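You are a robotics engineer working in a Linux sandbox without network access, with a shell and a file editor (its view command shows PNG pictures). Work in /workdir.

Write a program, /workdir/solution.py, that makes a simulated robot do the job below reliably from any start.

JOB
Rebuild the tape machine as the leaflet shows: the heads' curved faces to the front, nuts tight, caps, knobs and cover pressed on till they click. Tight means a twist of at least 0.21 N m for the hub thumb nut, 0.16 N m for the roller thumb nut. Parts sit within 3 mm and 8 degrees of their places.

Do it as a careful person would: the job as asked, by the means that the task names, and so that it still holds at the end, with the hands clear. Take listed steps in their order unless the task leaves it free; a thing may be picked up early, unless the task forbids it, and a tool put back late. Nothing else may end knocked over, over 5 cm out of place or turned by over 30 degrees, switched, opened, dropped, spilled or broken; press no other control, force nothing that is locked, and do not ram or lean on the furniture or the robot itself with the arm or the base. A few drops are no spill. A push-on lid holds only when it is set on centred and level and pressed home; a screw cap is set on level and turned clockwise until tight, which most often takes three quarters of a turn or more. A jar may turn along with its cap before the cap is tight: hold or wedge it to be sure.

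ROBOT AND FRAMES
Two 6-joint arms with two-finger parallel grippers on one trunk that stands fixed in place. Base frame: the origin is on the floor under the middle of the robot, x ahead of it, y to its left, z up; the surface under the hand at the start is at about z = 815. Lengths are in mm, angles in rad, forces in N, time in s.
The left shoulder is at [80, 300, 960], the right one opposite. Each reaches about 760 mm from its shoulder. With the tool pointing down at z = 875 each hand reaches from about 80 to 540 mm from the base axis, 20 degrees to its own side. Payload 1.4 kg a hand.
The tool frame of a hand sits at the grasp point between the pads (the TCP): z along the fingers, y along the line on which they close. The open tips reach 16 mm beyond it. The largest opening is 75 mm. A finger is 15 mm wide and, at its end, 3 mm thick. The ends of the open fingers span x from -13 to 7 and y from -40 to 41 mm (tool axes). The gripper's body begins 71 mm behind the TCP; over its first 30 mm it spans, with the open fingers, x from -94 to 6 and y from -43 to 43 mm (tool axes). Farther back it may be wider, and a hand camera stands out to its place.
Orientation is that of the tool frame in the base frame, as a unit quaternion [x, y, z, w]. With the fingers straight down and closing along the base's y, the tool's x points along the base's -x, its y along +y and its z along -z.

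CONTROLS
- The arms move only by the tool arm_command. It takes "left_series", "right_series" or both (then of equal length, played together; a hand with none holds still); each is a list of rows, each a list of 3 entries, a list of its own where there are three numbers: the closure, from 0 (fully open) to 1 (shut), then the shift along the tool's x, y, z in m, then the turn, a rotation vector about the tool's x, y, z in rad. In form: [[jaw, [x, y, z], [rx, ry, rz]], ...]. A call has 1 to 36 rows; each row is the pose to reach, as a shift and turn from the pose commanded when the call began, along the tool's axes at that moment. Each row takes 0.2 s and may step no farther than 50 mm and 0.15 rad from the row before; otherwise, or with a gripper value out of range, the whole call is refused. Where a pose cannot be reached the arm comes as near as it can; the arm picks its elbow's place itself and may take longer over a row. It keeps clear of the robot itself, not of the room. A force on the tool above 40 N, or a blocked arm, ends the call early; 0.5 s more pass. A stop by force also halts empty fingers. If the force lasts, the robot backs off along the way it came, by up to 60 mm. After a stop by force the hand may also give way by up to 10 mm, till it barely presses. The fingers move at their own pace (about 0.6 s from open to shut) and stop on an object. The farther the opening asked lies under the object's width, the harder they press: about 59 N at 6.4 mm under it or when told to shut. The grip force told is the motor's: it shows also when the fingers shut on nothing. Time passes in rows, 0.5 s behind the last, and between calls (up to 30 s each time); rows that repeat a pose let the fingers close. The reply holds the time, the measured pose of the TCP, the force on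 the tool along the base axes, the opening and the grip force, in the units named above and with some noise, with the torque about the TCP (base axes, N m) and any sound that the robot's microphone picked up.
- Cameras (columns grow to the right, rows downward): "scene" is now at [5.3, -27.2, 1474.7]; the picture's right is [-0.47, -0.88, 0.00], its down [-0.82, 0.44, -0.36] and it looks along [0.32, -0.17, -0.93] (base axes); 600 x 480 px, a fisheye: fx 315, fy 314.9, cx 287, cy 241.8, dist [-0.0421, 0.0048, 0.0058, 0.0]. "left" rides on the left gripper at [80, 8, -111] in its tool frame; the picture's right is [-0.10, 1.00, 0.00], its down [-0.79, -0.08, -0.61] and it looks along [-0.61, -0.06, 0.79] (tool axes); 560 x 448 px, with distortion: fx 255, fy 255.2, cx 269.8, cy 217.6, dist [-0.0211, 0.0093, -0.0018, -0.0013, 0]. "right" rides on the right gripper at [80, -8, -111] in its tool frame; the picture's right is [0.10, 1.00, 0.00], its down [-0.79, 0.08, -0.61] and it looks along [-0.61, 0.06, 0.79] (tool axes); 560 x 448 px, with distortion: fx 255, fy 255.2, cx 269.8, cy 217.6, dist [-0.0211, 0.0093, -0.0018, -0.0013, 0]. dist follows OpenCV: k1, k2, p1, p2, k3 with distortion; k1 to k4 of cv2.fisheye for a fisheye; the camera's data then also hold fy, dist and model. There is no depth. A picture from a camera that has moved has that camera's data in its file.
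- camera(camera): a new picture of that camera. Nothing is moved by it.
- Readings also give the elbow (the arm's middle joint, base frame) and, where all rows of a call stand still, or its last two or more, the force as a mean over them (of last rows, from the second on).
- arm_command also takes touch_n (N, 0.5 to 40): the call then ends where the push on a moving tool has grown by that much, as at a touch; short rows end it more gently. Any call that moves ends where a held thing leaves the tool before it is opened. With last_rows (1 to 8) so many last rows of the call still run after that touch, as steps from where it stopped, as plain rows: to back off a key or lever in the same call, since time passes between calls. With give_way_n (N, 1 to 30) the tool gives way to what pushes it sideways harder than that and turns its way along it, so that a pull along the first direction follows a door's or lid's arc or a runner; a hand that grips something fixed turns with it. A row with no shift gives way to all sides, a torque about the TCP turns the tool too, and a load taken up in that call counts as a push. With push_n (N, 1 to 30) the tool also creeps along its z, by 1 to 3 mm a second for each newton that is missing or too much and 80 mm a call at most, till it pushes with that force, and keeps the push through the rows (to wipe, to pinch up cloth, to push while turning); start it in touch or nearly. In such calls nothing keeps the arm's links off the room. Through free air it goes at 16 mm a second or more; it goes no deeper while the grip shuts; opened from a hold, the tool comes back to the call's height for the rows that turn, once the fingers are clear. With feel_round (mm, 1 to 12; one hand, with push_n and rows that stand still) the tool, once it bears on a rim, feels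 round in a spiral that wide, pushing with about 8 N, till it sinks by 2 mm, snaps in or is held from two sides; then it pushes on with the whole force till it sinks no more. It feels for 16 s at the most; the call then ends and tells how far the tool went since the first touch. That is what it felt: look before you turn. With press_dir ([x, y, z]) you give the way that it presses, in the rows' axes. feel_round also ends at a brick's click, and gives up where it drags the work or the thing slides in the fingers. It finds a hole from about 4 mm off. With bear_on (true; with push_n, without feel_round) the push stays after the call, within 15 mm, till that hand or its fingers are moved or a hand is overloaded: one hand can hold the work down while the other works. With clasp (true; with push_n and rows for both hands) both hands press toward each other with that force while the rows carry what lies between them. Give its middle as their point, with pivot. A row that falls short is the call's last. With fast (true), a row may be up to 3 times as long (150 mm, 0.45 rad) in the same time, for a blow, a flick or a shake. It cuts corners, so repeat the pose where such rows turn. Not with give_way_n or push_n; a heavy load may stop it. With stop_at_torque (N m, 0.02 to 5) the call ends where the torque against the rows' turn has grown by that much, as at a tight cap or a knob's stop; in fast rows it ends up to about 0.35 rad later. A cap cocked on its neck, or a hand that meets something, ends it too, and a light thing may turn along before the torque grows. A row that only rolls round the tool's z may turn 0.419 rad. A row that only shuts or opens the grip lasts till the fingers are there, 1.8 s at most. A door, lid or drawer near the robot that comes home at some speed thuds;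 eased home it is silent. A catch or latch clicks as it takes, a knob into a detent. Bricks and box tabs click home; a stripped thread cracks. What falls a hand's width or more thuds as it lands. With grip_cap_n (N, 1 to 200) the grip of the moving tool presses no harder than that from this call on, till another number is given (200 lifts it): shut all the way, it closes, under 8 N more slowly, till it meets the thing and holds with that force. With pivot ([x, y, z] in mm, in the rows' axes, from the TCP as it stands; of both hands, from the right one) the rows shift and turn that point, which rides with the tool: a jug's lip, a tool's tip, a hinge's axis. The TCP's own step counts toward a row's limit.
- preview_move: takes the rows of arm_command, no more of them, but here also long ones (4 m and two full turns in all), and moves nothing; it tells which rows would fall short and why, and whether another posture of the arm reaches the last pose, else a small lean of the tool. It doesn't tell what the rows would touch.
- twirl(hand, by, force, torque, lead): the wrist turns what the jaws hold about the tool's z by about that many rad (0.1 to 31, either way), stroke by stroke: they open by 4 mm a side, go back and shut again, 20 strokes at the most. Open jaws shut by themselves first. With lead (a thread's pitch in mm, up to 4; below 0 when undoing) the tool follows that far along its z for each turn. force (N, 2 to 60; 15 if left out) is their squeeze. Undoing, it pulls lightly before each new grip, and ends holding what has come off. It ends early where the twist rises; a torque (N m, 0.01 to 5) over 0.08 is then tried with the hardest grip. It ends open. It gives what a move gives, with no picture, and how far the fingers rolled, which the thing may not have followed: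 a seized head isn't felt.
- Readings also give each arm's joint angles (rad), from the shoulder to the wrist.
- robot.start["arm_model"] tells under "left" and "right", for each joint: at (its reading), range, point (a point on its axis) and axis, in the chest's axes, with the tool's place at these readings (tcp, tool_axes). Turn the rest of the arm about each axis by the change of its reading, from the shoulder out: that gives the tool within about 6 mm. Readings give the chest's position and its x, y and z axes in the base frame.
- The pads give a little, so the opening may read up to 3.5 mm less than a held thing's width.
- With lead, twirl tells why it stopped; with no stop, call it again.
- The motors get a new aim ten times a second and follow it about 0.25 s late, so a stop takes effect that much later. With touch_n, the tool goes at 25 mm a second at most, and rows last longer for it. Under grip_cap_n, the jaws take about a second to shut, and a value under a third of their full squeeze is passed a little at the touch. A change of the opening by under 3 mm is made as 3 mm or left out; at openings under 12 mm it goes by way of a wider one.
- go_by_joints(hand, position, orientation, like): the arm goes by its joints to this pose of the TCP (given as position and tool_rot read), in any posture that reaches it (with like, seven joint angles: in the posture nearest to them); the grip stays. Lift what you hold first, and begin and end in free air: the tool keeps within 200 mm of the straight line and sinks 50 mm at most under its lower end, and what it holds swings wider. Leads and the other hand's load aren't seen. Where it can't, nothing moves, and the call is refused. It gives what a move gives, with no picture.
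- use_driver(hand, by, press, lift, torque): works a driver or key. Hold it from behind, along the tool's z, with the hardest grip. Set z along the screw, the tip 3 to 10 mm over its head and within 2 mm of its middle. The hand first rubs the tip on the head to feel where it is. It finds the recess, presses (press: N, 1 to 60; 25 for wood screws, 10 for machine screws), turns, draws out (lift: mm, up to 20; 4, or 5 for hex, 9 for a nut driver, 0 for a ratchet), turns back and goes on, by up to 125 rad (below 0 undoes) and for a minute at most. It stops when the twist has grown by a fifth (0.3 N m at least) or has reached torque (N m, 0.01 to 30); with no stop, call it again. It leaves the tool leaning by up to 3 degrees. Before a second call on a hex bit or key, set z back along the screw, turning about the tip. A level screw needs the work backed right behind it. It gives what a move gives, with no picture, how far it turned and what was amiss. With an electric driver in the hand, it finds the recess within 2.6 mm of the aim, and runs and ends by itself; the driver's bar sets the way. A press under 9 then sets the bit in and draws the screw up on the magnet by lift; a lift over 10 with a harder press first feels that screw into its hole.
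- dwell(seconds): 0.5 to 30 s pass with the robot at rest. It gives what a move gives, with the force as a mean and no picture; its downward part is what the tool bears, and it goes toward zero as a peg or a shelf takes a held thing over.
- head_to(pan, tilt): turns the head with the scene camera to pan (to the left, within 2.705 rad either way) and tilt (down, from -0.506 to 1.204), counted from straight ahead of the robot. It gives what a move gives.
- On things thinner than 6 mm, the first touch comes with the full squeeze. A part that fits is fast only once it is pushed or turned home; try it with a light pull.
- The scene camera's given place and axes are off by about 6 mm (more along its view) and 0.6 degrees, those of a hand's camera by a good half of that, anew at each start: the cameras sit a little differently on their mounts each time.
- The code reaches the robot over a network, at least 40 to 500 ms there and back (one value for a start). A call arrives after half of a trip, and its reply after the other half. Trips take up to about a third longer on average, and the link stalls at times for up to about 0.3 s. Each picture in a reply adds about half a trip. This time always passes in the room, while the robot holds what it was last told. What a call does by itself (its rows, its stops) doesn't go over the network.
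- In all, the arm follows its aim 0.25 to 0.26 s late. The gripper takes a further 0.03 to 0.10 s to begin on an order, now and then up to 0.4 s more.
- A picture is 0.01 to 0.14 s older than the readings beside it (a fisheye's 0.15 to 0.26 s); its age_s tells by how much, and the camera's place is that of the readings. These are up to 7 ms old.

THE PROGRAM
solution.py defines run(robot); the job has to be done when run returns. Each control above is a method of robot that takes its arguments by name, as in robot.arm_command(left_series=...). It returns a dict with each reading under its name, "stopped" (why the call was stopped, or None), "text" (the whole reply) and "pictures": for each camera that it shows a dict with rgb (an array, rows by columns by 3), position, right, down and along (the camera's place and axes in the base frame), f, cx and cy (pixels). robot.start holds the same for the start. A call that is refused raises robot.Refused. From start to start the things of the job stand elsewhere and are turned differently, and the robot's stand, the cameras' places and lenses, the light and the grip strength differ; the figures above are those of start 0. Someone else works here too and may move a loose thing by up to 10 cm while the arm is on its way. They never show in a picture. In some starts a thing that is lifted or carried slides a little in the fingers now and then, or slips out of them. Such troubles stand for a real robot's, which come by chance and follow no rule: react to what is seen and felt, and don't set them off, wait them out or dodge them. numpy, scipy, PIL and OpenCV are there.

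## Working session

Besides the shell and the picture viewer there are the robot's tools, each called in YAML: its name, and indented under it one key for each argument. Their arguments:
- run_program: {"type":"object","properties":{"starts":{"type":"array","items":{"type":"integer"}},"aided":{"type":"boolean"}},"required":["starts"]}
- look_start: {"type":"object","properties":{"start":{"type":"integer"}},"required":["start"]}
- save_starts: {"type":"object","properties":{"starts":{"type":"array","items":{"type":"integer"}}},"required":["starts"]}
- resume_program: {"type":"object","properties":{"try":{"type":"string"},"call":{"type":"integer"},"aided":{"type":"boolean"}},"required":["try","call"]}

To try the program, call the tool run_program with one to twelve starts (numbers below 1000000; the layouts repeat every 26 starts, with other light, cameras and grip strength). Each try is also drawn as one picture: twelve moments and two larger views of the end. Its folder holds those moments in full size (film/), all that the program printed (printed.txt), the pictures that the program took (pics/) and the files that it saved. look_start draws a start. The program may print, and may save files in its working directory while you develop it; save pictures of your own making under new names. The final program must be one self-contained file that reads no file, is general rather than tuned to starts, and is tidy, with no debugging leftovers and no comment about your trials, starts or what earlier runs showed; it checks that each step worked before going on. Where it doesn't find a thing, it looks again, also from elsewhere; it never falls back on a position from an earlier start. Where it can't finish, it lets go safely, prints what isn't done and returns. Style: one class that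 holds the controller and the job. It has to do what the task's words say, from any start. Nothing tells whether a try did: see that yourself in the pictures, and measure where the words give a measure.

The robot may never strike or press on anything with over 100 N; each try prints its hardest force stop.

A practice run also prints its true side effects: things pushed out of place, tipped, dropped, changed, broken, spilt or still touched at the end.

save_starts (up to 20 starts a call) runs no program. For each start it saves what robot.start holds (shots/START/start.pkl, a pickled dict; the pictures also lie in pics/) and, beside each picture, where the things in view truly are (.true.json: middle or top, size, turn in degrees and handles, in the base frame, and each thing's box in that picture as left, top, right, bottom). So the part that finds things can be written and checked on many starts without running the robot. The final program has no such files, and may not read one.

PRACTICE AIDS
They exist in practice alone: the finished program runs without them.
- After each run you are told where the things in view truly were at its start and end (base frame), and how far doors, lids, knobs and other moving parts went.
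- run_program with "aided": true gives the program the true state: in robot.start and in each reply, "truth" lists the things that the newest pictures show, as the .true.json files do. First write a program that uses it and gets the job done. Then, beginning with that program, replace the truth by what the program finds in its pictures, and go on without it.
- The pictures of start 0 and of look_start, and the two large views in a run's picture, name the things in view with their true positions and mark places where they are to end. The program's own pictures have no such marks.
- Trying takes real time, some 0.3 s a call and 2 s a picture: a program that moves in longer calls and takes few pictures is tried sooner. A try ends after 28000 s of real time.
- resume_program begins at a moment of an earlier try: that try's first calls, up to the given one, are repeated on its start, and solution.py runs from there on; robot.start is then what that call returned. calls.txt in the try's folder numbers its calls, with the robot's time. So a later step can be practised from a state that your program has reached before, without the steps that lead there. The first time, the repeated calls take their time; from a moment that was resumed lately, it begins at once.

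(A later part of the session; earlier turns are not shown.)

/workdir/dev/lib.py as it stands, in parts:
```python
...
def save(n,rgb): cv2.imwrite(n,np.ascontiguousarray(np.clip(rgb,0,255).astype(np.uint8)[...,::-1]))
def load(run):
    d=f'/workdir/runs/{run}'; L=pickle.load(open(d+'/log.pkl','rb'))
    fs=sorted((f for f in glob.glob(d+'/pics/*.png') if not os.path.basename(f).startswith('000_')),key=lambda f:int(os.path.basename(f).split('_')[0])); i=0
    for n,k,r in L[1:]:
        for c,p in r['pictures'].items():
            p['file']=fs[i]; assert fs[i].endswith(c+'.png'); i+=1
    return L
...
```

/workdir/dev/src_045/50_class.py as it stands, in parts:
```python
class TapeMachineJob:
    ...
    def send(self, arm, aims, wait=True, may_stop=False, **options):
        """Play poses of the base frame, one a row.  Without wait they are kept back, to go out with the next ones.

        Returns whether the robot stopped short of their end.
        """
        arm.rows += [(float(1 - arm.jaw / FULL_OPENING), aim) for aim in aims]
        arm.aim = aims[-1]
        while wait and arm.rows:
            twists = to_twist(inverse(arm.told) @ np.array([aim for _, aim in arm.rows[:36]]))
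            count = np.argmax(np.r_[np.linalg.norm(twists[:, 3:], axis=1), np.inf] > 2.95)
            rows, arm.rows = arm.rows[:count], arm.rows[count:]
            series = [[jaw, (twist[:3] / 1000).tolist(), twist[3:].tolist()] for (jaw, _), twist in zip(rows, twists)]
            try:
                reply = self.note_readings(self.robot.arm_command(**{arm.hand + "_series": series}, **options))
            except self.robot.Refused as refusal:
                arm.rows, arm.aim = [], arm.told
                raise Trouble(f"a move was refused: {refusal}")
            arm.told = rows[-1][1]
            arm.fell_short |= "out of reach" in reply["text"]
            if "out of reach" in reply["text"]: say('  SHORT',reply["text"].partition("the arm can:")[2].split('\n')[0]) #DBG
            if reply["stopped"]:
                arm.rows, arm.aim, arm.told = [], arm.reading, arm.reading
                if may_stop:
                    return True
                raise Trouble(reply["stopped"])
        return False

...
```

run_program:
  starts: [324,325,326,327,328,329,330,331,332,333,334,335]

```text
start 324: the program ran to its end; ended at 1380 s after 527 calls; force stops 0; side effects: none; picture: runs/045_start324/film.png
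truly, at the start (base frame, mm): reel table middle [493.0, 375.0, 747.0], turned 57.0 degrees; hub adaptor middle [649.0, 175.0, 753.0], turned -111.0 degrees; guide roller middle [629.0, -32.0, 750.0], turned -158.0 degrees; reel table middle [621.0, -342.0, 747.0], turned 124.0 degrees; hub adaptor middle [280.0, -529.0, 753.0], turned -133.0 degrees; guide roller middle [638.0, -131.0, 750.0], turned 64.0 degrees; erase head middle [355.0, 247.0, 751.0], turned -8.0 degrees; record head middle [294.0, 196.0, 751.0], turned -146.0 degrees; playback head middle [391.0, 181.0, 751.0], turned -129.0 degrees; capstan sleeve middle [497.0, 175.0, 752.0], turned -121.0 degrees; pinch roller middle [263.0, -261.0, 750.0], turned 117.0 degrees; hub thumb nut middle [566.0, 143.0, 748.0], turned -102.0 degrees; roller cap middle [355.0, 334.0, 747.0], turned -33.0 degrees; level knob middle [488.0, 256.0, 750.0], turned -88.0 degrees; roller cap middle [385.0, -479.0, 747.0], turned -136.0 degrees; level knob middle [428.0, -360.0, 750.0], turned -75.0 degrees
truly, at the end (base frame, mm): reel table middle [480.0, 37.0, 822.0], turned 12.0 degrees; hub adaptor middle [480.0, 37.0, 842.0], turned -134.0 degrees; guide roller middle [380.0, 77.0, 825.0], turned -173.0 degrees; reel table middle [479.0, -193.0, 822.0], turned 147.0 degrees; hub adaptor middle [480.0, -193.0, 842.0], turned -64.0 degrees; guide roller middle [380.0, -233.0, 825.0], turned 115.0 degrees; erase head middle [383.0, -45.0, 831.0], turned -90.0 degrees; pinch roller middle [359.0, -172.0, 825.0], turned 73.0 degrees; hub thumb nut middle [480.0, 37.0, 863.0], turned 17.0 degrees; roller cap middle [380.0, 77.0, 843.0], turned -78.0 degrees; level knob middle [327.0, 47.0, 827.0], turned -123.0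 degrees; hub thumb nut middle [480.0, -193.0, 863.0], turned 0.0 degrees; roller cap middle [380.0, -233.0, 843.0], turned -99.0 degrees; level knob middle [327.0, -8.0, 827.0], turned -14.0 degrees; head cover middle [385.0, -78.0, 832.0], turned 90.0 degrees; roller thumb nut middle [359.0, -172.0, 843.0], turned -36.0 degrees
Trying again: the pinch roller did not go onto its post.
The tape machine is rebuilt.

start 325: the program ran to its end; ended at 1441 s after 545 calls; force stops 0; side effects: none; picture: runs/045_start325/film.png
truly, at the start (base frame, mm): reel table middle [724.0, 388.0, 747.0], turned 163.0 degrees; hub adaptor middle [271.0, 533.0, 753.0], turned -53.0 degrees; guide roller middle [250.0, 211.0, 750.0], turned 109.0 degrees; reel table middle [627.0, -259.0, 747.0], turned -72.0 degrees; hub adaptor middle [495.0, -254.0, 753.0], turned 9.0 degrees; guide roller middle [574.0, -186.0, 750.0], turned 71.0 degrees; erase head middle [249.0, 331.0, 751.0], turned -104.0 degrees; record head middle [356.0, 445.0, 751.0], turned -127.0 degrees; playback head middle [326.0, 362.0, 751.0], turned -143.0 degrees; capstan sleeve middle [270.0, 422.0, 752.0], turned 77.0 degrees; pinch roller middle [282.0, 50.0, 750.0], turned -105.0 degrees; hub thumb nut middle [434.0, 404.0, 748.0], turned -109.0 degrees; roller cap middle [480.0, 531.0, 747.0], turned -82.0 degrees; level knob middle [429.0, 497.0, 750.0], turned -100.0 degrees; hub thumb nut middle [480.0, -181.0, 748.0], turned -77.0 degrees; roller cap middle [364.0, -220.0, 747.0], turned -31.0 degrees
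truly, at the end (base frame, mm): reel table middle [480.0, 237.0, 822.0], turned 156.0 degrees; hub adaptor middle [480.0, 237.0, 842.0], turned -113.0 degrees; guide roller middle [380.0, 277.0, 825.0], turned 177.0 degrees; reel table middle [480.0, 7.0, 822.0], turned -41.0 degrees; hub adaptor middle [480.0, 7.0, 842.0], turned 39.0 degrees; guide roller middle [380.0, -33.0, 825.0], turned 100.0 degrees; capstan sleeve middle [397.0, 34.0, 827.0], turned 16.0 degrees; pinch roller middle [359.0, 28.0, 825.0], turned 164.0 degrees; hub thumb nut middle [480.0, 237.0, 863.0], turned -141.0 degrees; roller cap middle [380.0, 277.0, 843.0], turned -151.0 degrees; level knob middle [327.0, 247.0, 827.0], turned -138.0 degrees; hub thumb nut middle [480.0, 7.0, 863.0], turned -66.0 degrees; roller cap middle [380.0, -33.0, 843.0], turned -1.0 degrees; level knob middle [327.0, 192.0, 827.0], turned -26.0 degrees; head cover middle [385.0, 122.0, 832.0], turned -90.0 degrees; roller thumb nut middle [359.0, 28.0, 843.0], turned -86.0 degrees
Trying again: the erase head does not sit well in the fingers.
Trying again: the playback head did not go onto its post.
The tape machine is rebuilt.

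start 326: the program ran to its end; ended at 1412 s after 538 calls; force stops 0; side effects: none; picture: runs/045_start326/film.png
truly, at the start (base frame, mm): reel table middle [701.0, 257.0, 747.0], turned 85.0 degrees; hub adaptor middle [402.0, 534.0, 753.0], turned -30.0 degrees; guide roller middle [382.0, 372.0, 750.0], turned 127.0 degrees; hub adaptor middle [475.0, -487.0, 753.0], turned 9.0 degrees; erase head middle [458.0, 385.0, 751.0], turned -72.0 degrees; record head middle [302.0, 265.0, 751.0], turned -78.0 degrees; playback head middle [435.0, 300.0, 751.0], turned -73.0 degrees; capstan sleeve middle [391.0, 300.0, 752.0], turned 21.0 degrees; pinch roller middle [313.0, -4.0, 750.0], turned -125.0 degrees; hub thumb nut middle [524.0, 307.0, 748.0], turned 69.0 degrees; roller cap middle [610.0, 449.0, 747.0], turned -121.0 degrees; level knob middle [423.0, 462.0, 750.0], turned -55.0 degrees; hub thumb nut middle [538.0, -240.0, 748.0], turned -110.0 degrees; roller cap middle [465.0, -229.0, 747.0], turned -37.0 degrees; level knob middle [315.0, -317.0, 750.0], turned -12.0 degrees; head cover middle [393.0, -281.0, 757.0], turned -101.0 degrees
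truly, at the end (base frame, mm): reel table middle [530.0, 137.0, 822.0], turned 95.0 degrees; hub adaptor middle [530.0, 137.0, 842.0], turned -89.0 degrees; guide roller middle [430.0, 176.0, 825.0], turned 96.0 degrees; reel table middle [530.0, -93.0, 822.0], turned -98.0 degrees; hub adaptor middle [530.0, -93.0, 842.0], turned 48.0 degrees; guide roller middle [430.0, -133.0, 825.0], turned -103.0 degrees; capstan sleeve middle [447.0, -66.0, 827.0], turned 7.0 degrees; pinch roller middle [409.0, -72.0, 825.0], turned 115.0 degrees; hub thumb nut middle [530.0, 137.0, 863.0], turned 42.0 degrees; roller cap middle [430.0, 177.0, 843.0], turned -160.0 degrees; level knob middle [377.0, 147.0, 827.0], turned -106.0 degrees; hub thumb nut middle [530.0, -93.0, 863.0], turned -105.0 degrees; roller cap middle [430.0, -133.0, 843.0], turned 15.0 degrees; level knob middle [377.0, 92.0, 827.0], turned 40.0 degrees; head cover middle [435.0, 22.0, 832.0], turned 90.0 degrees; roller thumb nut middle [409.0, -72.0, 843.0], turned -46.0 degrees
truly, parts that move: tape machine deck rewind key slides from 0 (shut) to 2 (open) mm: -0 at the start, -0 to -0 on the way, -0 at the end
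Trying again: stopped in row 9 (left hand): the held thing left the tool; the commanded pose is now the measured one.
Trying again: stopped in row 7 (right hand): the held thing left the tool; the commanded pose is now the measured one.
The tape machine is rebuilt.

start 327: the program ran to its end; ended at 1294 s after 467 calls; force stops 0; side effects: none; picture: runs/045_start327/film.png
truly, at the start (base frame, mm): hub adaptor middle [362.0, 515.0, 753.0], turned -156.0 degrees; guide roller middle [297.0, 415.0, 750.0], turned -66.0 degrees; reel table middle [614.0, -218.0, 747.0], turned 154.0 degrees; hub adaptor middle [473.0, -475.0, 753.0], turned -14.0 degrees; guide roller middle [516.0, -273.0, 750.0], turned 100.0 degrees; erase head middle [359.0, 345.0, 751.0], turned 26.0 degrees; record head middle [294.0, 296.0, 751.0], turned -57.0 degrees; playback head middle [261.0, 152.0, 751.0], turned -169.0 degrees; pinch roller middle [280.0, -68.0, 750.0], turned -24.0 degrees; hub thumb nut middle [524.0, 299.0, 748.0], turned -116.0 degrees; roller cap middle [505.0, 364.0, 747.0], turned -62.0 degrees; level knob middle [470.0, 284.0, 750.0], turned 88.0 degrees; hub thumb nut middle [418.0, -222.0, 748.0], turned -124.0 degrees; roller cap middle [349.0, -419.0, 747.0], turned -61.0 degrees; level knob middle [260.0, -362.0, 750.0], turned -64.0 degrees; head cover middle [333.0, -252.0, 757.0], turned -121.0 degrees
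truly, at the end (base frame, mm): reel table middle [480.0, 137.0, 822.0], turned 167.0 degrees; hub adaptor middle [480.0, 137.0, 842.0], turned 143.0 degrees; guide roller middle [380.0, 177.0, 825.0], turned -111.0 degrees; reel table middle [480.0, -93.0, 822.0], turned 176.0 degrees; hub adaptor middle [480.0, -93.0, 842.0], turned 39.0 degrees; guide roller middle [380.0, -133.0, 825.0], turned 124.0 degrees; capstan sleeve middle [397.0, -66.0, 827.0], turned 27.0 degrees; pinch roller middle [359.0, -72.0, 825.0], turned 22.0 degrees; hub thumb nut middle [480.0, 137.0, 863.0], turned -144.0 degrees; roller cap middle [380.0, 177.0, 843.0], turned -93.0 degrees; level knob middle [327.0, 147.0, 827.0], turned 58.0 degrees; hub thumb nut middle [480.0, -93.0, 863.0], turned 176.0 degrees; roller cap middle [380.0, -133.0, 843.0], turned -8.0 degrees; level knob middle [327.0, 92.0, 827.0], turned 35.0 degrees; head cover middle [385.0, 22.0, 832.0], turned -90.0 degrees; roller thumb nut middle [359.0, -72.0, 843.0], turned 151.0 degrees
The tape machine is rebuilt.

start 328: the program ran to its end; ended at 1323 s after 506 calls; force stops 0; side effects: none; picture: runs/045_start328/film.png
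truly, at the start (base frame, mm): reel table middle [727.0, 194.0, 747.0], turned 107.0 degrees; hub adaptor middle [644.0, 387.0, 753.0], turned -50.0 degrees; guide roller middle [544.0, 228.0, 750.0], turned 36.0 degrees; reel table middle [665.0, -542.0, 747.0], turned 11.0 degrees; hub adaptor middle [381.0, -253.0, 753.0], turned -173.0 degrees; guide roller middle [345.0, -406.0, 750.0], turned -53.0 degrees; erase head middle [407.0, 195.0, 751.0], turned -59.0 degrees; record head middle [377.0, 120.0, 751.0], turned -61.0 degrees; playback head middle [464.0, 125.0, 751.0], turned -48.0 degrees; capstan sleeve middle [489.0, 356.0, 752.0], turned -12.0 degrees; pinch roller middle [389.0, -547.0, 750.0], turned 160.0 degrees; hub thumb nut middle [584.0, 164.0, 748.0], turned -91.0 degrees; roller cap middle [430.0, 289.0, 747.0], turned -66.0 degrees; level knob middle [410.0, 243.0, 750.0], turned 4.0 degrees; hub thumb nut middle [621.0, -373.0, 748.0], turned -88.0 degrees; roller cap middle [570.0, -455.0, 747.0], turned -81.0 degrees
truly, at the end (base frame, mm): reel table middle [580.0, -13.0, 822.0], turned 77.0 degrees; hub adaptor middle [580.0, -13.0, 842.0], turned -94.0 degrees; guide roller middle [480.0, 27.0, 825.0], turned 6.0 degrees; reel table middle [579.0, -243.0, 822.0], turned 41.0 degrees; hub adaptor middle [580.0, -243.0, 842.0], turned -165.0 degrees; guide roller middle [480.0, -283.0, 825.0], turned -31.0 degrees; erase head middle [482.0, -94.0, 831.0], turned -89.0 degrees; pinch roller middle [459.0, -222.0, 825.0], turned -156.0 degrees; hub thumb nut middle [580.0, -13.0, 863.0], turned -128.0 degrees; roller cap middle [480.0, 27.0, 843.0], turned -96.0 degrees; level knob middle [427.0, -3.0, 827.0], turned -27.0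 degrees; hub thumb nut middle [580.0, -243.0, 863.0], turned -130.0 degrees; roller cap middle [480.0, -283.0, 843.0], turned -59.0 degrees; level knob middle [427.0, -58.0, 827.0], turned 2.0 degrees; head cover middle [485.0, -128.0, 832.0], turned 90.0 degrees; roller thumb nut middle [459.0, -222.0, 843.0], turned -29.0 degrees
The tape machine is rebuilt.

start 329: the program ran to its end; ended at 1626 s after 551 calls; force stops 0; side effects: none; picture: runs/045_start329/film.png
truly, at the start (base frame, mm): hub adaptor middle [343.0, 573.0, 753.0], turned 75.0 degrees; guide roller middle [469.0, 640.0, 750.0], turned -107.0 degrees; reel table middle [615.0, -159.0, 747.0], turned 132.0 degrees; hub adaptor middle [347.0, -389.0, 753.0], turned 112.0 degrees; guide roller middle [656.0, -279.0, 750.0], turned 16.0 degrees; erase head middle [352.0, 446.0, 751.0], turned 14.0 degrees; record head middle [428.0, 465.0, 751.0], turned -109.0 degrees; playback head middle [400.0, 396.0, 751.0], turned -110.0 degrees; capstan sleeve middle [311.0, 325.0, 752.0], turned 117.0 degrees; pinch roller middle [591.0, -332.0, 750.0], turned -114.0 degrees; hub thumb nut middle [508.0, 406.0, 748.0], turned -72.0 degrees; roller cap middle [404.0, 522.0, 747.0], turned -79.0 degrees; level knob middle [307.0, 496.0, 750.0], turned -118.0 degrees; hub thumb nut middle [419.0, -158.0, 748.0], turned -90.0 degrees; roller cap middle [437.0, -268.0, 747.0], turned -107.0 degrees; level knob middle [314.0, -288.0, 750.0], turned -86.0 degrees
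truly, at the end (base frame, mm): reel table middle [530.0, 237.0, 822.0], turned -39.0 degrees; hub adaptor middle [530.0, 237.0, 842.0], turned 22.0 degrees; guide roller middle [430.0, 277.0, 825.0], turned -138.0 degrees; reel table middle [530.0, 7.0, 822.0], turned 147.0 degrees; hub adaptor middle [530.0, 7.0, 842.0], turned 156.0 degrees; guide roller middle [430.0, -34.0, 825.0], turned 57.0 degrees; capstan sleeve middle [447.0, 34.0, 827.0], turned 133.0 degrees; pinch roller middle [409.0, 28.0, 825.0], turned -69.0 degrees; hub thumb nut middle [530.0, 237.0, 863.0], turned -97.0 degrees; roller cap middle [430.0, 277.0, 843.0], turned -109.0 degrees; level knob middle [377.0, 247.0, 827.0], turned -163.0 degrees; hub thumb nut middle [530.0, 7.0, 863.0], turned -90.0 degrees; roller cap middle [430.0, -33.0, 843.0], turned -75.0 degrees; level knob middle [377.0, 192.0, 827.0], turned -64.0 degrees; head cover middle [435.0, 122.0, 832.0], turned 90.0 degrees; roller thumb nut middle [409.0, 28.0, 843.0], turned -50.0 degrees
The tape machine is rebuilt.

start 330: the program ran to its end; ended at 1240 s after 483 calls; force stops 0; side effects: none; picture: runs/045_start330/film.png
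truly, at the start (base frame, mm): reel table middle [628.0, 219.0, 747.0], turned 68.0 degrees; hub adaptor middle [656.0, 367.0, 753.0], turned 44.0 degrees; reel table middle [636.0, 74.0, 747.0], turned 148.0 degrees; hub adaptor middle [624.0, -377.0, 753.0], turned -13.0 degrees; guide roller middle [482.0, -322.0, 750.0], turned -170.0 degrees; erase head middle [283.0, 387.0, 751.0], turned 165.0 degrees; record head middle [259.0, 261.0, 751.0], turned 101.0 degrees; playback head middle [388.0, 304.0, 751.0], turned -98.0 degrees; capstan sleeve middle [548.0, 549.0, 752.0], turned 8.0 degrees; pinch roller middle [396.0, -397.0, 750.0], turned 32.0 degrees; hub thumb nut middle [496.0, 367.0, 748.0], turned -11.0 degrees; roller cap middle [443.0, 432.0, 747.0], turned -118.0 degrees; level knob middle [341.0, 375.0, 750.0], turned 17.0 degrees; hub thumb nut middle [504.0, -179.0, 748.0], turned -53.0 degrees; roller cap middle [540.0, -316.0, 747.0], turned 116.0 degrees; level knob middle [370.0, -256.0, 750.0], turned -84.0 degrees
truly, at the end (base frame, mm): reel table middle [480.0, 187.0, 822.0], turned 91.0 degrees; hub adaptor middle [480.0, 186.0, 842.0], turned 2.0 degrees; guide roller middle [380.0, 227.0, 825.0], turned -161.0 degrees; reel table middle [480.0, -44.0, 822.0], turned -167.0 degrees; hub adaptor middle [480.0, -43.0, 842.0], turned 32.0 degrees; guide roller middle [380.0, -83.0, 825.0], turned -131.0 degrees; capstan sleeve middle [397.0, -16.0, 827.0], turned -53.0 degrees; pinch roller middle [359.0, -22.0, 825.0], turned 86.0 degrees; hub thumb nut middle [480.0, 187.0, 863.0], turned -48.0 degrees; roller cap middle [380.0, 227.0, 843.0], turned -149.0 degrees; level knob middle [327.0, 197.0, 827.0], turned -21.0 degrees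; hub thumb nut middle [480.0, -43.0, 863.0], turned -37.0 degrees; roller cap middle [380.0, -83.0, 843.0], turned 141.0 degrees; level knob middle [327.0, 142.0, 827.0], turned -30.0 degrees; head cover middle [385.0, 72.0, 832.0], turned -90.0 degrees; roller thumb nut middle [359.0, -22.0, 843.0], turned 41.0 degrees
The tape machine is rebuilt.

start 331: the program ran to its end; ended at 1729 s after 652 calls; force stops 0; side effects: none; picture: runs/045_start331/film.png
truly, at the start (base frame, mm): reel table middle [648.0, 383.0, 747.0], turned -49.0 degrees; hub adaptor middle [492.0, 577.0, 753.0], turned 0.0 degrees; guide roller middle [417.0, 688.0, 750.0], turned 16.0 degrees; reel table middle [655.0, 70.0, 747.0], turned 64.0 degrees; hub adaptor middle [315.0, 98.0, 753.0], turned -153.0 degrees; guide roller middle [334.0, -174.0, 750.0], turned 141.0 degrees; erase head middle [422.0, 534.0, 751.0], turned -116.0 degrees; record head middle [319.0, 529.0, 751.0], turned -75.0 degrees; playback head middle [348.0, 461.0, 751.0], turned 159.0 degrees; capstan sleeve middle [304.0, 617.0, 752.0], turned 147.0 degrees; hub thumb nut middle [570.0, 461.0, 748.0], turned -115.0 degrees; roller cap middle [583.0, 543.0, 747.0], turned -125.0 degrees; level knob middle [364.0, 581.0, 750.0], turned -71.0 degrees; hub thumb nut middle [584.0, -75.0, 748.0], turned -125.0 degrees; roller cap middle [570.0, -147.0, 747.0], turned -53.0 degrees; level knob middle [430.0, -175.0, 750.0], turned -92.0 degrees
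truly, at the end (base frame, mm): reel table middle [530.0, 337.0, 822.0], turned -16.0 degrees; hub adaptor middle [530.0, 337.0, 842.0], turned -30.0 degrees; guide roller middle [430.0, 377.0, 825.0], turned -22.0 degrees; reel table middle [530.0, 107.0, 822.0], turned 52.0 degrees; hub adaptor middle [530.0, 107.0, 842.0], turned -176.0 degrees; guide roller middle [430.0, 67.0, 825.0], turned 165.0 degrees; capstan sleeve middle [447.0, 134.0, 827.0], turned 80.0 degrees; pinch roller middle [409.0, 128.0, 825.0], turned 27.0 degrees; hub thumb nut middle [530.0, 337.0, 863.0], turned 16.0 degrees; roller cap middle [430.0, 377.0, 843.0], turned -141.0 degrees; level knob middle [377.0, 347.0, 827.0], turned -100.0 degrees; hub thumb nut middle [530.0, 107.0, 863.0], turned -147.0 degrees; roller cap middle [430.0, 67.0, 843.0], turned -25.0 degrees; level knob middle [377.0, 292.0, 827.0], turned -47.0 degrees; head cover middle [435.0, 222.0, 832.0], turned -90.0 degrees; roller thumb nut middle [409.0, 128.0, 843.0], turned -141.0 degrees
truly, parts that move: tape machine deck rewind key slides from 0 (shut) to 2 (open) mm: -0 at the start, -0 to -0 on the way, -0 at the end; tape machine deck record key slides from 0 (shut) to 2 (open) mm: -0 at the start, -0 to -0 on the way, -0 at the end
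Trying again: the playback head did not go onto its post.
Trying again: stopped in row 5 (left hand): the arm was blocked (hand on something outside); the commanded pose is now the measured one.
Trying again: stopped in row 8 (left hand): the held thing left the tool; the commanded pose is now the measured one.
The tape machine is rebuilt.

start 332: the program ran to its end; ended at 1264 s after 487 calls; force stops 0; side effects: none; picture: runs/045_start332/film.png
truly, at the start (base frame, mm): reel table middle [449.0, 352.0, 747.0], turned -121.0 degrees; hub adaptor middle [250.0, 394.0, 753.0], turned -87.0 degrees; guide roller middle [521.0, 272.0, 750.0], turned 83.0 degrees; reel table middle [573.0, -385.0, 747.0], turned 176.0 degrees; hub adaptor middle [219.0, -436.0, 753.0], turned 94.0 degrees; guide roller middle [557.0, -206.0, 750.0], turned -67.0 degrees; erase head middle [263.0, 292.0, 751.0], turned -111.0 degrees; record head middle [294.0, 188.0, 751.0], turned -116.0 degrees; playback head middle [232.0, 210.0, 751.0], turned -169.0 degrees; capstan sleeve middle [388.0, 457.0, 752.0], turned -116.0 degrees; pinch roller middle [396.0, -506.0, 750.0], turned 153.0 degrees; hub thumb nut middle [313.0, 273.0, 748.0], turned -102.0 degrees; roller cap middle [373.0, 390.0, 747.0], turned -84.0 degrees; level knob middle [410.0, 284.0, 750.0], turned 15.0 degrees; hub thumb nut middle [495.0, -275.0, 748.0], turned -128.0 degrees; roller cap middle [496.0, -437.0, 747.0], turned -87.0 degrees
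truly, at the end (base frame, mm): reel table middle [431.0, 87.0, 822.0], turned -159.0 degrees; hub adaptor middle [430.0, 87.0, 842.0], turned -175.0 degrees; guide roller middle [330.0, 127.0, 825.0], turned 52.0 degrees; reel table middle [430.0, -142.0, 822.0], turned -145.0 degrees; hub adaptor middle [430.0, -143.0, 842.0], turned 109.0 degrees; guide roller middle [330.0, -183.0, 825.0], turned -67.0 degrees; erase head middle [332.0, 6.0, 831.0], turned -90.0 degrees; pinch roller middle [309.0, -122.0, 825.0], turned -148.0 degrees; hub thumb nut middle [430.0, 87.0, 863.0], turned -137.0 degrees; roller cap middle [330.0, 127.0, 843.0], turned -129.0 degrees; level knob middle [277.0, 97.0, 827.0], turned -23.0 degrees; hub thumb nut middle [430.0, -143.0, 863.0], turned -83.0 degrees; roller cap middle [330.0, -183.0, 843.0], turned -50.0 degrees; level knob middle [277.0, 42.0, 827.0], turned -40.0 degrees; head cover middle [335.0, -28.0, 832.0], turned 90.0 degrees; roller thumb nut middle [309.0, -122.0, 843.0], turned -39.0 degrees
The tape machine is rebuilt.

start 333: the program ran to its end; ended at 1464 s after 496 calls; force stops 0; side effects: none; picture: runs/045_start333/film.png
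truly, at the start (base frame, mm): reel table middle [504.0, 239.0, 747.0], turned 118.0 degrees; hub adaptor middle [287.0, 164.0, 753.0], turned 31.0 degrees; guide roller middle [480.0, 12.0, 750.0], turned -44.0 degrees; reel table middle [606.0, -545.0, 747.0], turned 113.0 degrees; guide roller middle [309.0, -602.0, 750.0], turned -58.0 degrees; erase head middle [306.0, 90.0, 751.0], turned 155.0 degrees; record head middle [422.0, 106.0, 751.0], turned -106.0 degrees; playback head middle [323.0, -5.0, 751.0], turned -88.0 degrees; capstan sleeve middle [294.0, -195.0, 752.0], turned 80.0 degrees; pinch roller middle [389.0, -479.0, 750.0], turned -113.0 degrees; roller cap middle [420.0, 235.0, 747.0], turned -72.0 degrees; level knob middle [389.0, 180.0, 750.0], turned -107.0 degrees; hub thumb nut middle [519.0, -477.0, 748.0], turned -109.0 degrees; roller cap middle [346.0, -689.0, 747.0], turned -118.0 degrees; level knob middle [277.0, -661.0, 750.0], turned 98.0 degrees; head cover middle [279.0, -496.0, 757.0], turned -109.0 degrees
truly, at the end (base frame, mm): reel table middle [480.0, -113.0, 822.0], turned 88.0 degrees; hub adaptor middle [480.0, -113.0, 842.0], turned -6.0 degrees; guide roller middle [380.0, -73.0, 825.0], turned -7.0 degrees; reel table middle [480.0, -343.0, 822.0], turned 128.0 degrees; hub adaptor middle [480.0, -343.0, 842.0], turned -107.0 degrees; guide roller middle [380.0, -383.0, 825.0], turned -21.0 degrees; erase head middle [383.0, -194.0, 831.0], turned -89.0 degrees; pinch roller middle [359.0, -322.0, 825.0], turned -76.0 degrees; hub thumb nut middle [480.0, -343.0, 863.0], turned 61.0 degrees; roller cap middle [380.0, -73.0, 843.0], turned -109.0 degrees; level knob middle [327.0, -103.0, 827.0], turned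 -127.0 degrees; hub thumb nut middle [480.0, -113.0, 863.0], turned -38.0 degrees; roller cap middle [380.0, -383.0, 843.0], turned -72.0 degrees; level knob middle [327.0, -158.0, 827.0], turned -171.0 degrees; head cover middle [385.0, -228.0, 832.0], turned 90.0 degrees; roller thumb nut middle [359.0, -322.0, 843.0], turned -80.0 degrees
Trying again: the playback head does not sit well in the fingers.
The tape machine is rebuilt.

start 334: the program ran to its end; ended at 1969 s after 798 calls; force stops 0; side effects: none; picture: runs/045_start334/film.png
truly, at the start (base frame, mm): reel table middle [546.0, 498.0, 747.0], turned -174.0 degrees; hub adaptor middle [643.0, 337.0, 753.0], turned -148.0 degrees; guide roller middle [272.0, 483.0, 750.0], turned 43.0 degrees; reel table middle [646.0, -220.0, 747.0], turned -82.0 degrees; hub adaptor middle [509.0, -206.0, 753.0], turned -82.0 degrees; guide roller middle [376.0, -382.0, 750.0], turned -112.0 degrees; erase head middle [370.0, 384.0, 751.0], turned 72.0 degrees; record head middle [286.0, 310.0, 751.0], turned -67.0 degrees; playback head middle [337.0, 315.0, 751.0], turned -99.0 degrees; capstan sleeve middle [246.0, 244.0, 752.0], turned 95.0 degrees; pinch roller middle [608.0, -74.0, 750.0], turned 30.0 degrees; hub thumb nut middle [564.0, 303.0, 748.0], turned -99.0 degrees; roller cap middle [430.0, 504.0, 747.0], turned -125.0 degrees; level knob middle [336.0, 450.0, 750.0], turned -123.0 degrees; hub thumb nut middle [450.0, -183.0, 748.0], turned -89.0 degrees; roller cap middle [304.0, -248.0, 747.0], turned -119.0 degrees
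truly, at the end (base frame, mm): reel table middle [480.0, 187.0, 822.0], turned 149.0 degrees; hub adaptor middle [480.0, 187.0, 842.0], turned -170.0 degrees; guide roller middle [380.0, 227.0, 825.0], turned -10.0 degrees; reel table middle [480.0, -43.0, 822.0], turned -60.0 degrees; hub adaptor middle [480.0, -43.0, 842.0], turned -60.0 degrees; guide roller middle [379.0, -83.0, 825.0], turned -60.0 degrees; erase head middle [382.0, 106.0, 831.0], turned -89.0 degrees; pinch roller middle [359.0, -22.0, 825.0], turned 45.0 degrees; hub thumb nut middle [480.0, 187.0, 863.0], turned -150.0 degrees; roller cap middle [380.0, 227.0, 843.0], turned -171.0 degrees; level knob middle [336.0, 450.0, 750.0], turned -123.0 degrees; hub thumb nut middle [480.0, -43.0, 863.0], turned -83.0 degrees; roller cap middle [380.0, -83.0, 843.0], turned -96.0 degrees; level knob middle [262.0, -340.0, 750.0], turned -60.0 degrees; head cover middle [385.0, 72.0, 832.0], turned -90.0 degrees; roller thumb nut middle [359.0, -22.0, 843.0], turned -161.0 degrees
in: the fingers did not come down round the level knob.
Trying again: the fingers did not come down round the level knob.
Trying again: the fingers did not come down round the level knob.
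Trying again: the fingers did not come down round the level knob.
Trying again: the fingers did not come down round the level knob.
Trying again: the fingers did not come down round the level knob.
Trying again: the fingers did not come down round the level knob.
Trying again: the fingers did not come down round the level knob.
Trying again: the fingers did not come down round the level knob.
Trying again: the fingers did not come down round the level knob.
Trying again: the fingers did not come down round the level knob.
Trying again: the fingers did not come down round the level knob.
Trying again: the fingers did not come down round the level knob.
Trying again: the fingers did not come down round the level knob.
Trying again: the fingers did not come down round the level knob.
Trying again: the fingers did not come down round the level knob.
Trying again: the fingers did not come down round the level knob.
Trying again: the fingers did not come down round the level knob.
Trying again: the fingers did not come down round the level knob.
Trying again: the fingers did not come down round the level knob.
Trying again: the fingers did not come down round the level knob.
Trying again: the fingers did not come down round the level knob.
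Trying again: the fingers did not come down round the level knob.
Trying again: the fingers did not come down round the level knob.
Trying again: the fingers did not come down round the level knob.
Trying again: the fingers did not come down round the level knob.
Trying again: the fingers did not come down round the level knob.
Trying again: the fingers did not come down round the level knob.
Trying again: the fingers did not come down round the level knob.
Trying again: the fingers did not come down round the level knob.
Trying again: the fingers did not come down round the level knob.
Trying again: the fingers did not come down round the level knob.
Trying again: the fingers did not come down round the level knob.
Trying again: the fingers did not come down round the level knob.
Trying again: the fingers did not come down round the level knob.
Trying again: the fingers did not come down round the level knob.
Trying again: the fingers did not come down round the level knob.
Stopped: the level knob could not be fitted.  Not done: level knob.

start 335: the program ran to its end; ended at 1690 s after 626 calls; force stops 0; side effects: none; picture: runs/045_start335/film.png
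truly, at the start (base frame, mm): reel table middle [364.0, 139.0, 747.0], turned 111.0 degrees; hub adaptor middle [371.0, 255.0, 753.0], turned -168.0 degrees; guide roller middle [796.0, 403.0, 750.0], turned -179.0 degrees; reel table middle [711.0, 91.0, 747.0], turned 130.0 degrees; hub adaptor middle [385.0, -362.0, 753.0], turned -63.0 degrees; guide roller middle [549.0, -385.0, 750.0], turned -14.0 degrees; erase head middle [358.0, 395.0, 751.0], turned -86.0 degrees; record head middle [373.0, 346.0, 751.0], turned -106.0 degrees; playback head middle [466.0, 358.0, 751.0], turned -71.0 degrees; pinch roller middle [709.0, -416.0, 750.0], turned 149.0 degrees; hub thumb nut middle [545.0, 390.0, 748.0], turned -63.0 degrees; level knob middle [422.0, 469.0, 750.0], turned -15.0 degrees; hub thumb nut middle [635.0, -196.0, 748.0], turned -118.0 degrees; roller cap middle [510.0, -307.0, 747.0], turned 19.0 degrees; level knob middle [556.0, -242.0, 750.0], turned -84.0 degrees; head cover middle [399.0, -258.0, 757.0], turned -91.0 degrees
truly, at the end (base frame, mm): reel table middle [580.0, -43.0, 822.0], turned 119.0 degrees; hub adaptor middle [580.0, 187.0, 842.0], turned -176.0 degrees; guide roller middle [480.0, 227.0, 825.0], turned 164.0 degrees; reel table middle [580.0, 187.0, 822.0], turned 115.0 degrees; hub adaptor middle [580.0, -43.0, 842.0], turned -33.0 degrees; guide roller middle [480.0, -83.0, 825.0], turned 16.0 degrees; capstan sleeve middle [497.0, -16.0, 827.0], turned -179.0 degrees; pinch roller middle [459.0, -22.0, 825.0], turned 179.0 degrees; hub thumb nut middle [580.0, 187.0, 863.0], turned -99.0 degrees; roller cap middle [480.0, 227.0, 843.0], turned -171.0 degrees; level knob middle [427.0, 197.0, 827.0], turned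 -51.0 degrees; hub thumb nut middle [580.0, -43.0, 863.0], turned -120.0 degrees; roller cap middle [480.0, -83.0, 843.0], turned 40.0 degrees; level knob middle [427.0, 142.0, 827.0], turned -39.0 degrees; head cover middle [485.0, 72.0, 832.0], turned -90.0 degrees; roller thumb nut middle [459.0, -22.0, 843.0], turned 41.0 degrees
Trying again: the pinch roller did not go onto its post.
The tape machine is rebuilt.
```

```bash
cd /workdir/dev; uniq -c ../runs/045_start334/printed.txt; ls ../runs/045_start334 ../runs/045_start334/film; ls ../runs/045_start334/pics | wc -l; ls ../runs/045_start334/pics | tail -130 | tr '\n' ' ' | cut -c1-1500; sed -n '470,560p' ../runs/045_start334/calls.txt | tr '\n' ';' | sed 's/arm_command/a/g;s/ s / /g'
```

```text
      1 Trying again: the fingers did not come down round the record head.
     40 Trying again: the fingers did not come down round the level knob.
      1 Stopped: the level knob could not be fitted.  Not done: level knob.
../runs/045_start334:
calls.txt
film
film.png
pics
printed.txt
solution.py

../runs/045_start334/film:
00_0s.png
01_52s.png
02_127s.png
03_205s.png
04_335s.png
05_528s.png
06_722s.png
07_891s.png
08_1102s.png
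09_1364s.png
10_1677s.png
11_1969s.png
362
556_right.json 556_right.png 562_right.json 562_right.png 565_right.json 565_right.png 571_right.json 571_right.png 574_right.json 574_right.png 581_right.json 581_right.png 583_right.json 583_right.png 589_right.json 589_right.png 593_right.json 593_right.png 599_right.json 599_right.png 602_right.json 602_right.png 608_right.json 608_right.png 610_right.json 610_right.png 616_right.json 616_right.png 619_right.json 619_right.png 625_right.json 625_right.png 628_right.json 628_right.png 634_right.json 634_right.png 636_right.json 636_right.png 643_right.json 643_right.png 645_right.json 645_right.png 651_right.json 651_right.png 654_right.json 654_right.png 661_right.json 661_right.png 664_right.json 664_right.png 671_right.json 671_right.png 674_right.json 674_right.png 681_right.json 681_right.png 683_right.json 683_right.png 690_right.json 690_right.png 693_right.json 693_right.png 699_right.json 699_right.png 702_right.json 702_right.png 708_right.json 708_right.png 711_right.json 711_right.png 718_right.json 718_right.png 721_right.json 721_right.png 727_right.json 727_right.png 729_right.json 729_right.png 736_right.json 736_right.png 738_right.json 738_right.png 745_right.json 745_right.png 748_right.json 748_right.png 754_right.json 754_right.png 757_right.json 757_right.png 764_right.json 764_right.png 767_right.json 767_right.png 774_right.json 774_right.png 776_right.json 776_right.png 782_right.json 782_right.png 785_right.json 785_right.png 792_right.json 792_ri
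470 1396.8 a;471 1398.4 a;472 1398.9 camera;473 1401.5 a;474 1402.1 camera;475 1403.5 a;476 1405.9 a;477 1407.1 a;478 1408.4 a;479 1411.3 a;480 1413.2 a;481 1413.6 camera;482 1418.3 a;483 1419.9 a;484 1420.4 camera;485 1421.7 a;486 1424.0 a;487 1425.1 a;488 1426.3 a;489 1429.2 a;490 1431.0 a;491 1431.6 camera;492 1434.2 a;493 1434.7 camera;494 1437.0 a;495 1438.1 a;496 1439.4 a;497 1442.2 a;498 1443.9 a;499 1444.4 camera;500 1448.9 a;501 1450.5 a;502 1451.0 camera;503 1453.2 a;504 1454.4 a;505 1455.5 a;506 1458.3 a;507 1460.0 a;508 1460.4 camera;509 1465.2 a;510 1466.6 a;511 1467.2 camera;512 1469.3 a;513 1470.6 a;514 1471.8 a;515 1474.6 a;516 1476.2 a;517 1476.7 camera;518 1481.2 a;519 1482.7 a;520 1483.1 camera;521 1484.5 a;522 1486.7 a;523 1487.8 a;524 1489.1 a;525 1491.9 a;526 1493.6 a;527 1494.1 camera;528 1496.7 a;529 1497.2 camera;530 1499.4 a;531 1500.6 a;532 1501.8 a;533 1504.7 a;534 1506.3 a;535 1506.7 camera;536 1511.3 a;537 1512.9 a;538 1513.4 camera;539 1515.6 a;540 1516.8 a;541 1518.0 a;542 1520.8 a;543 1522.4 a;544 1522.9 camera;545 1527.5 a;546 1528.9 a;547 1529.3 camera;548 1531.5 a;549 1532.7 a;550 1533.9 a;551 1536.7 a;552 1538.3 a;553 1538.8 camera;554 1541.4 a;555 1541.8 camera;556 1544.1 a;557 1545.4 a;558 1546.7 a;559 1549.5 a;560 1551.3 a;
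```

View /workdir/runs/045_start334/film.png

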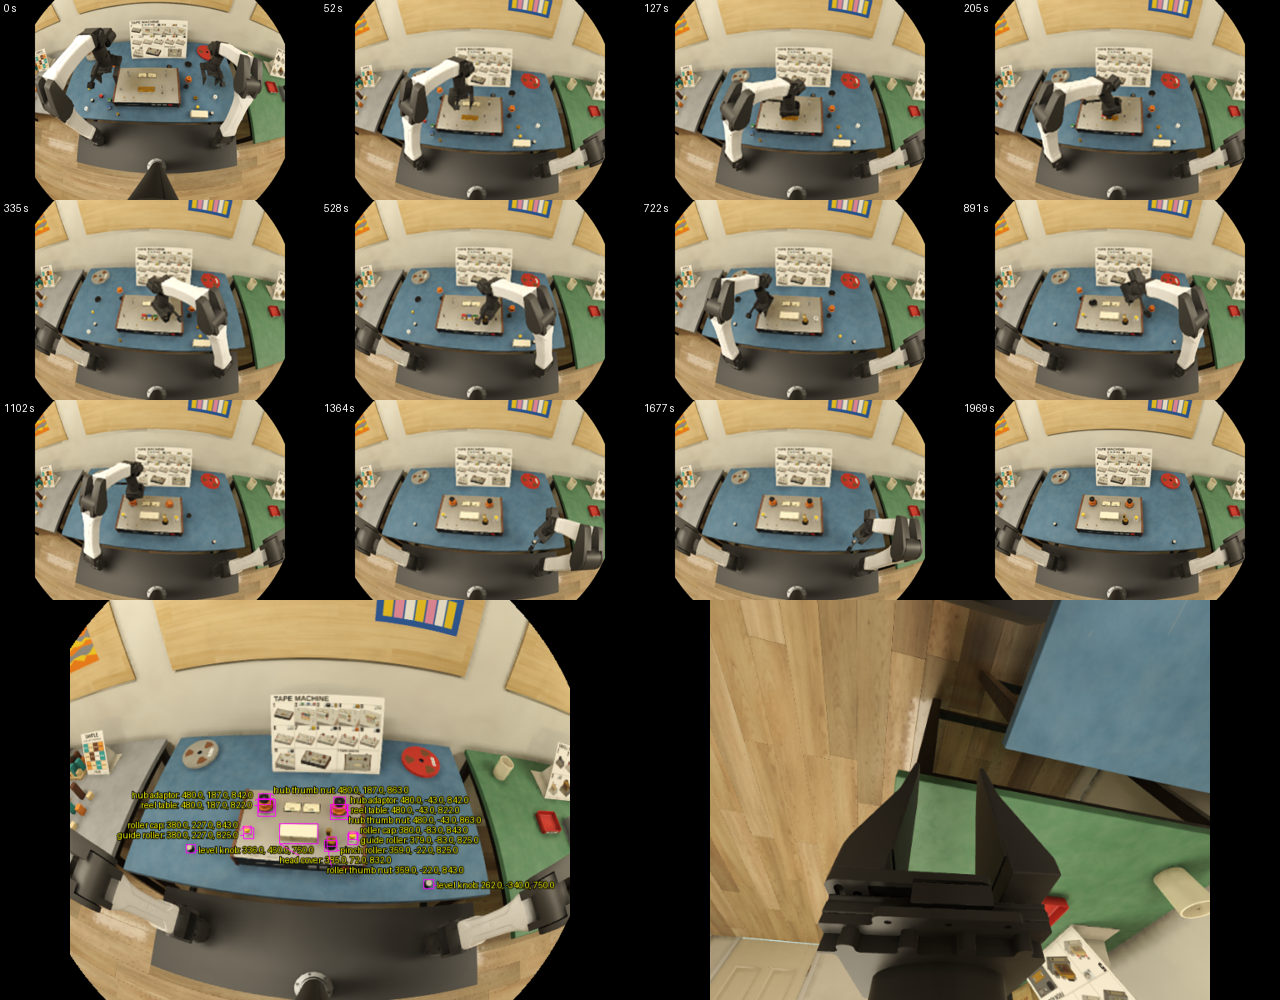

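```bash
cd /workdir/dev; python3 - <<'E'
from PIL import Image,ImageDraw
import glob,json
fs=sorted(glob.glob('../runs/045_start334/pics/*_right.png'))
fs=[f for f in fs if 440<int(f.split('/')[-1][:3])<500]
print([f[-13:-10] for f in fs])
M=Image.new('RGB',(420*4,336*2))
for i,f in enumerate(fs[:8]):
    im=Image.open(f).convert('RGB').rotate(180).resize((420,336)); ImageDraw.Draw(im).text((4,4),f[-13:],fill=(255,255,0)); M.paste(im,(420*(i%4),336*(i//4)))
    d=json.load(open(f[:-3]+'json')); print(f[-13:],{k:d[k] for k in d if k in('position','along')})
M.save('m.png')
E
sed -n '440,470p' ../runs/045_start334/calls.txt | tr '\n' ';' | sed 's/arm_command/a/g;s/ s / /g'
```

```text
['447', '450', '453', '459', '461', '487', '489', '492', '499']
447_right.png {'position': [332.3, -220.5, 861.4], 'along': [0.8459, 0.2996, -0.4411]}
450_right.png {'position': [333.5, -219.1, 832.6], 'along': [0.84, 0.3044, -0.4493]}
453_right.png {'position': [373.1, -109.0, 974.5], 'along': [0.7377, 0.5079, -0.4449]}
459_right.png {'position': [374.6, -107.4, 976.3], 'along': [0.7433, 0.5113, -0.4314]}
461_right.png {'position': [391.5, -100.0, 994.5], 'along': [0.6389, 0.4625, -0.6148]}
487_right.png {'position': [392.3, 17.3, 1004.3], 'along': [0.6449, -0.4002, -0.6511]}
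489_right.png {'position': [187.7, -259.8, 875.9], 'along': [0.5694, -0.6005, -0.5614]}
492_right.png {'position': [186.0, -260.5, 855.0], 'along': [0.5656, -0.6073, -0.5579]}
440 1345.3 camera;441 1346.8 a;442 1349.1 a;443 1350.3 a;444 1351.5 a;445 1354.3 a;446 1356.4 a;447 1356.8 camera;448 1359.5 a;449 1360.0 camera;450 1362.3 a;451 1363.6 a;452 1364.7 a;453 1367.6 a;454 1369.2 a;455 1369.7 camera;456 1372.3 a;457 1372.8 camera;458 1375.1 a;459 1376.3 a;460 1377.6 a;461 1380.5 a;462 1382.2 a;463 1382.7 camera;464 1387.3 a;465 1388.8 a;466 1389.3 camera;467 1391.6 a;468 1392.9 a;469 1394.0 a;470 1396.8 a;
```

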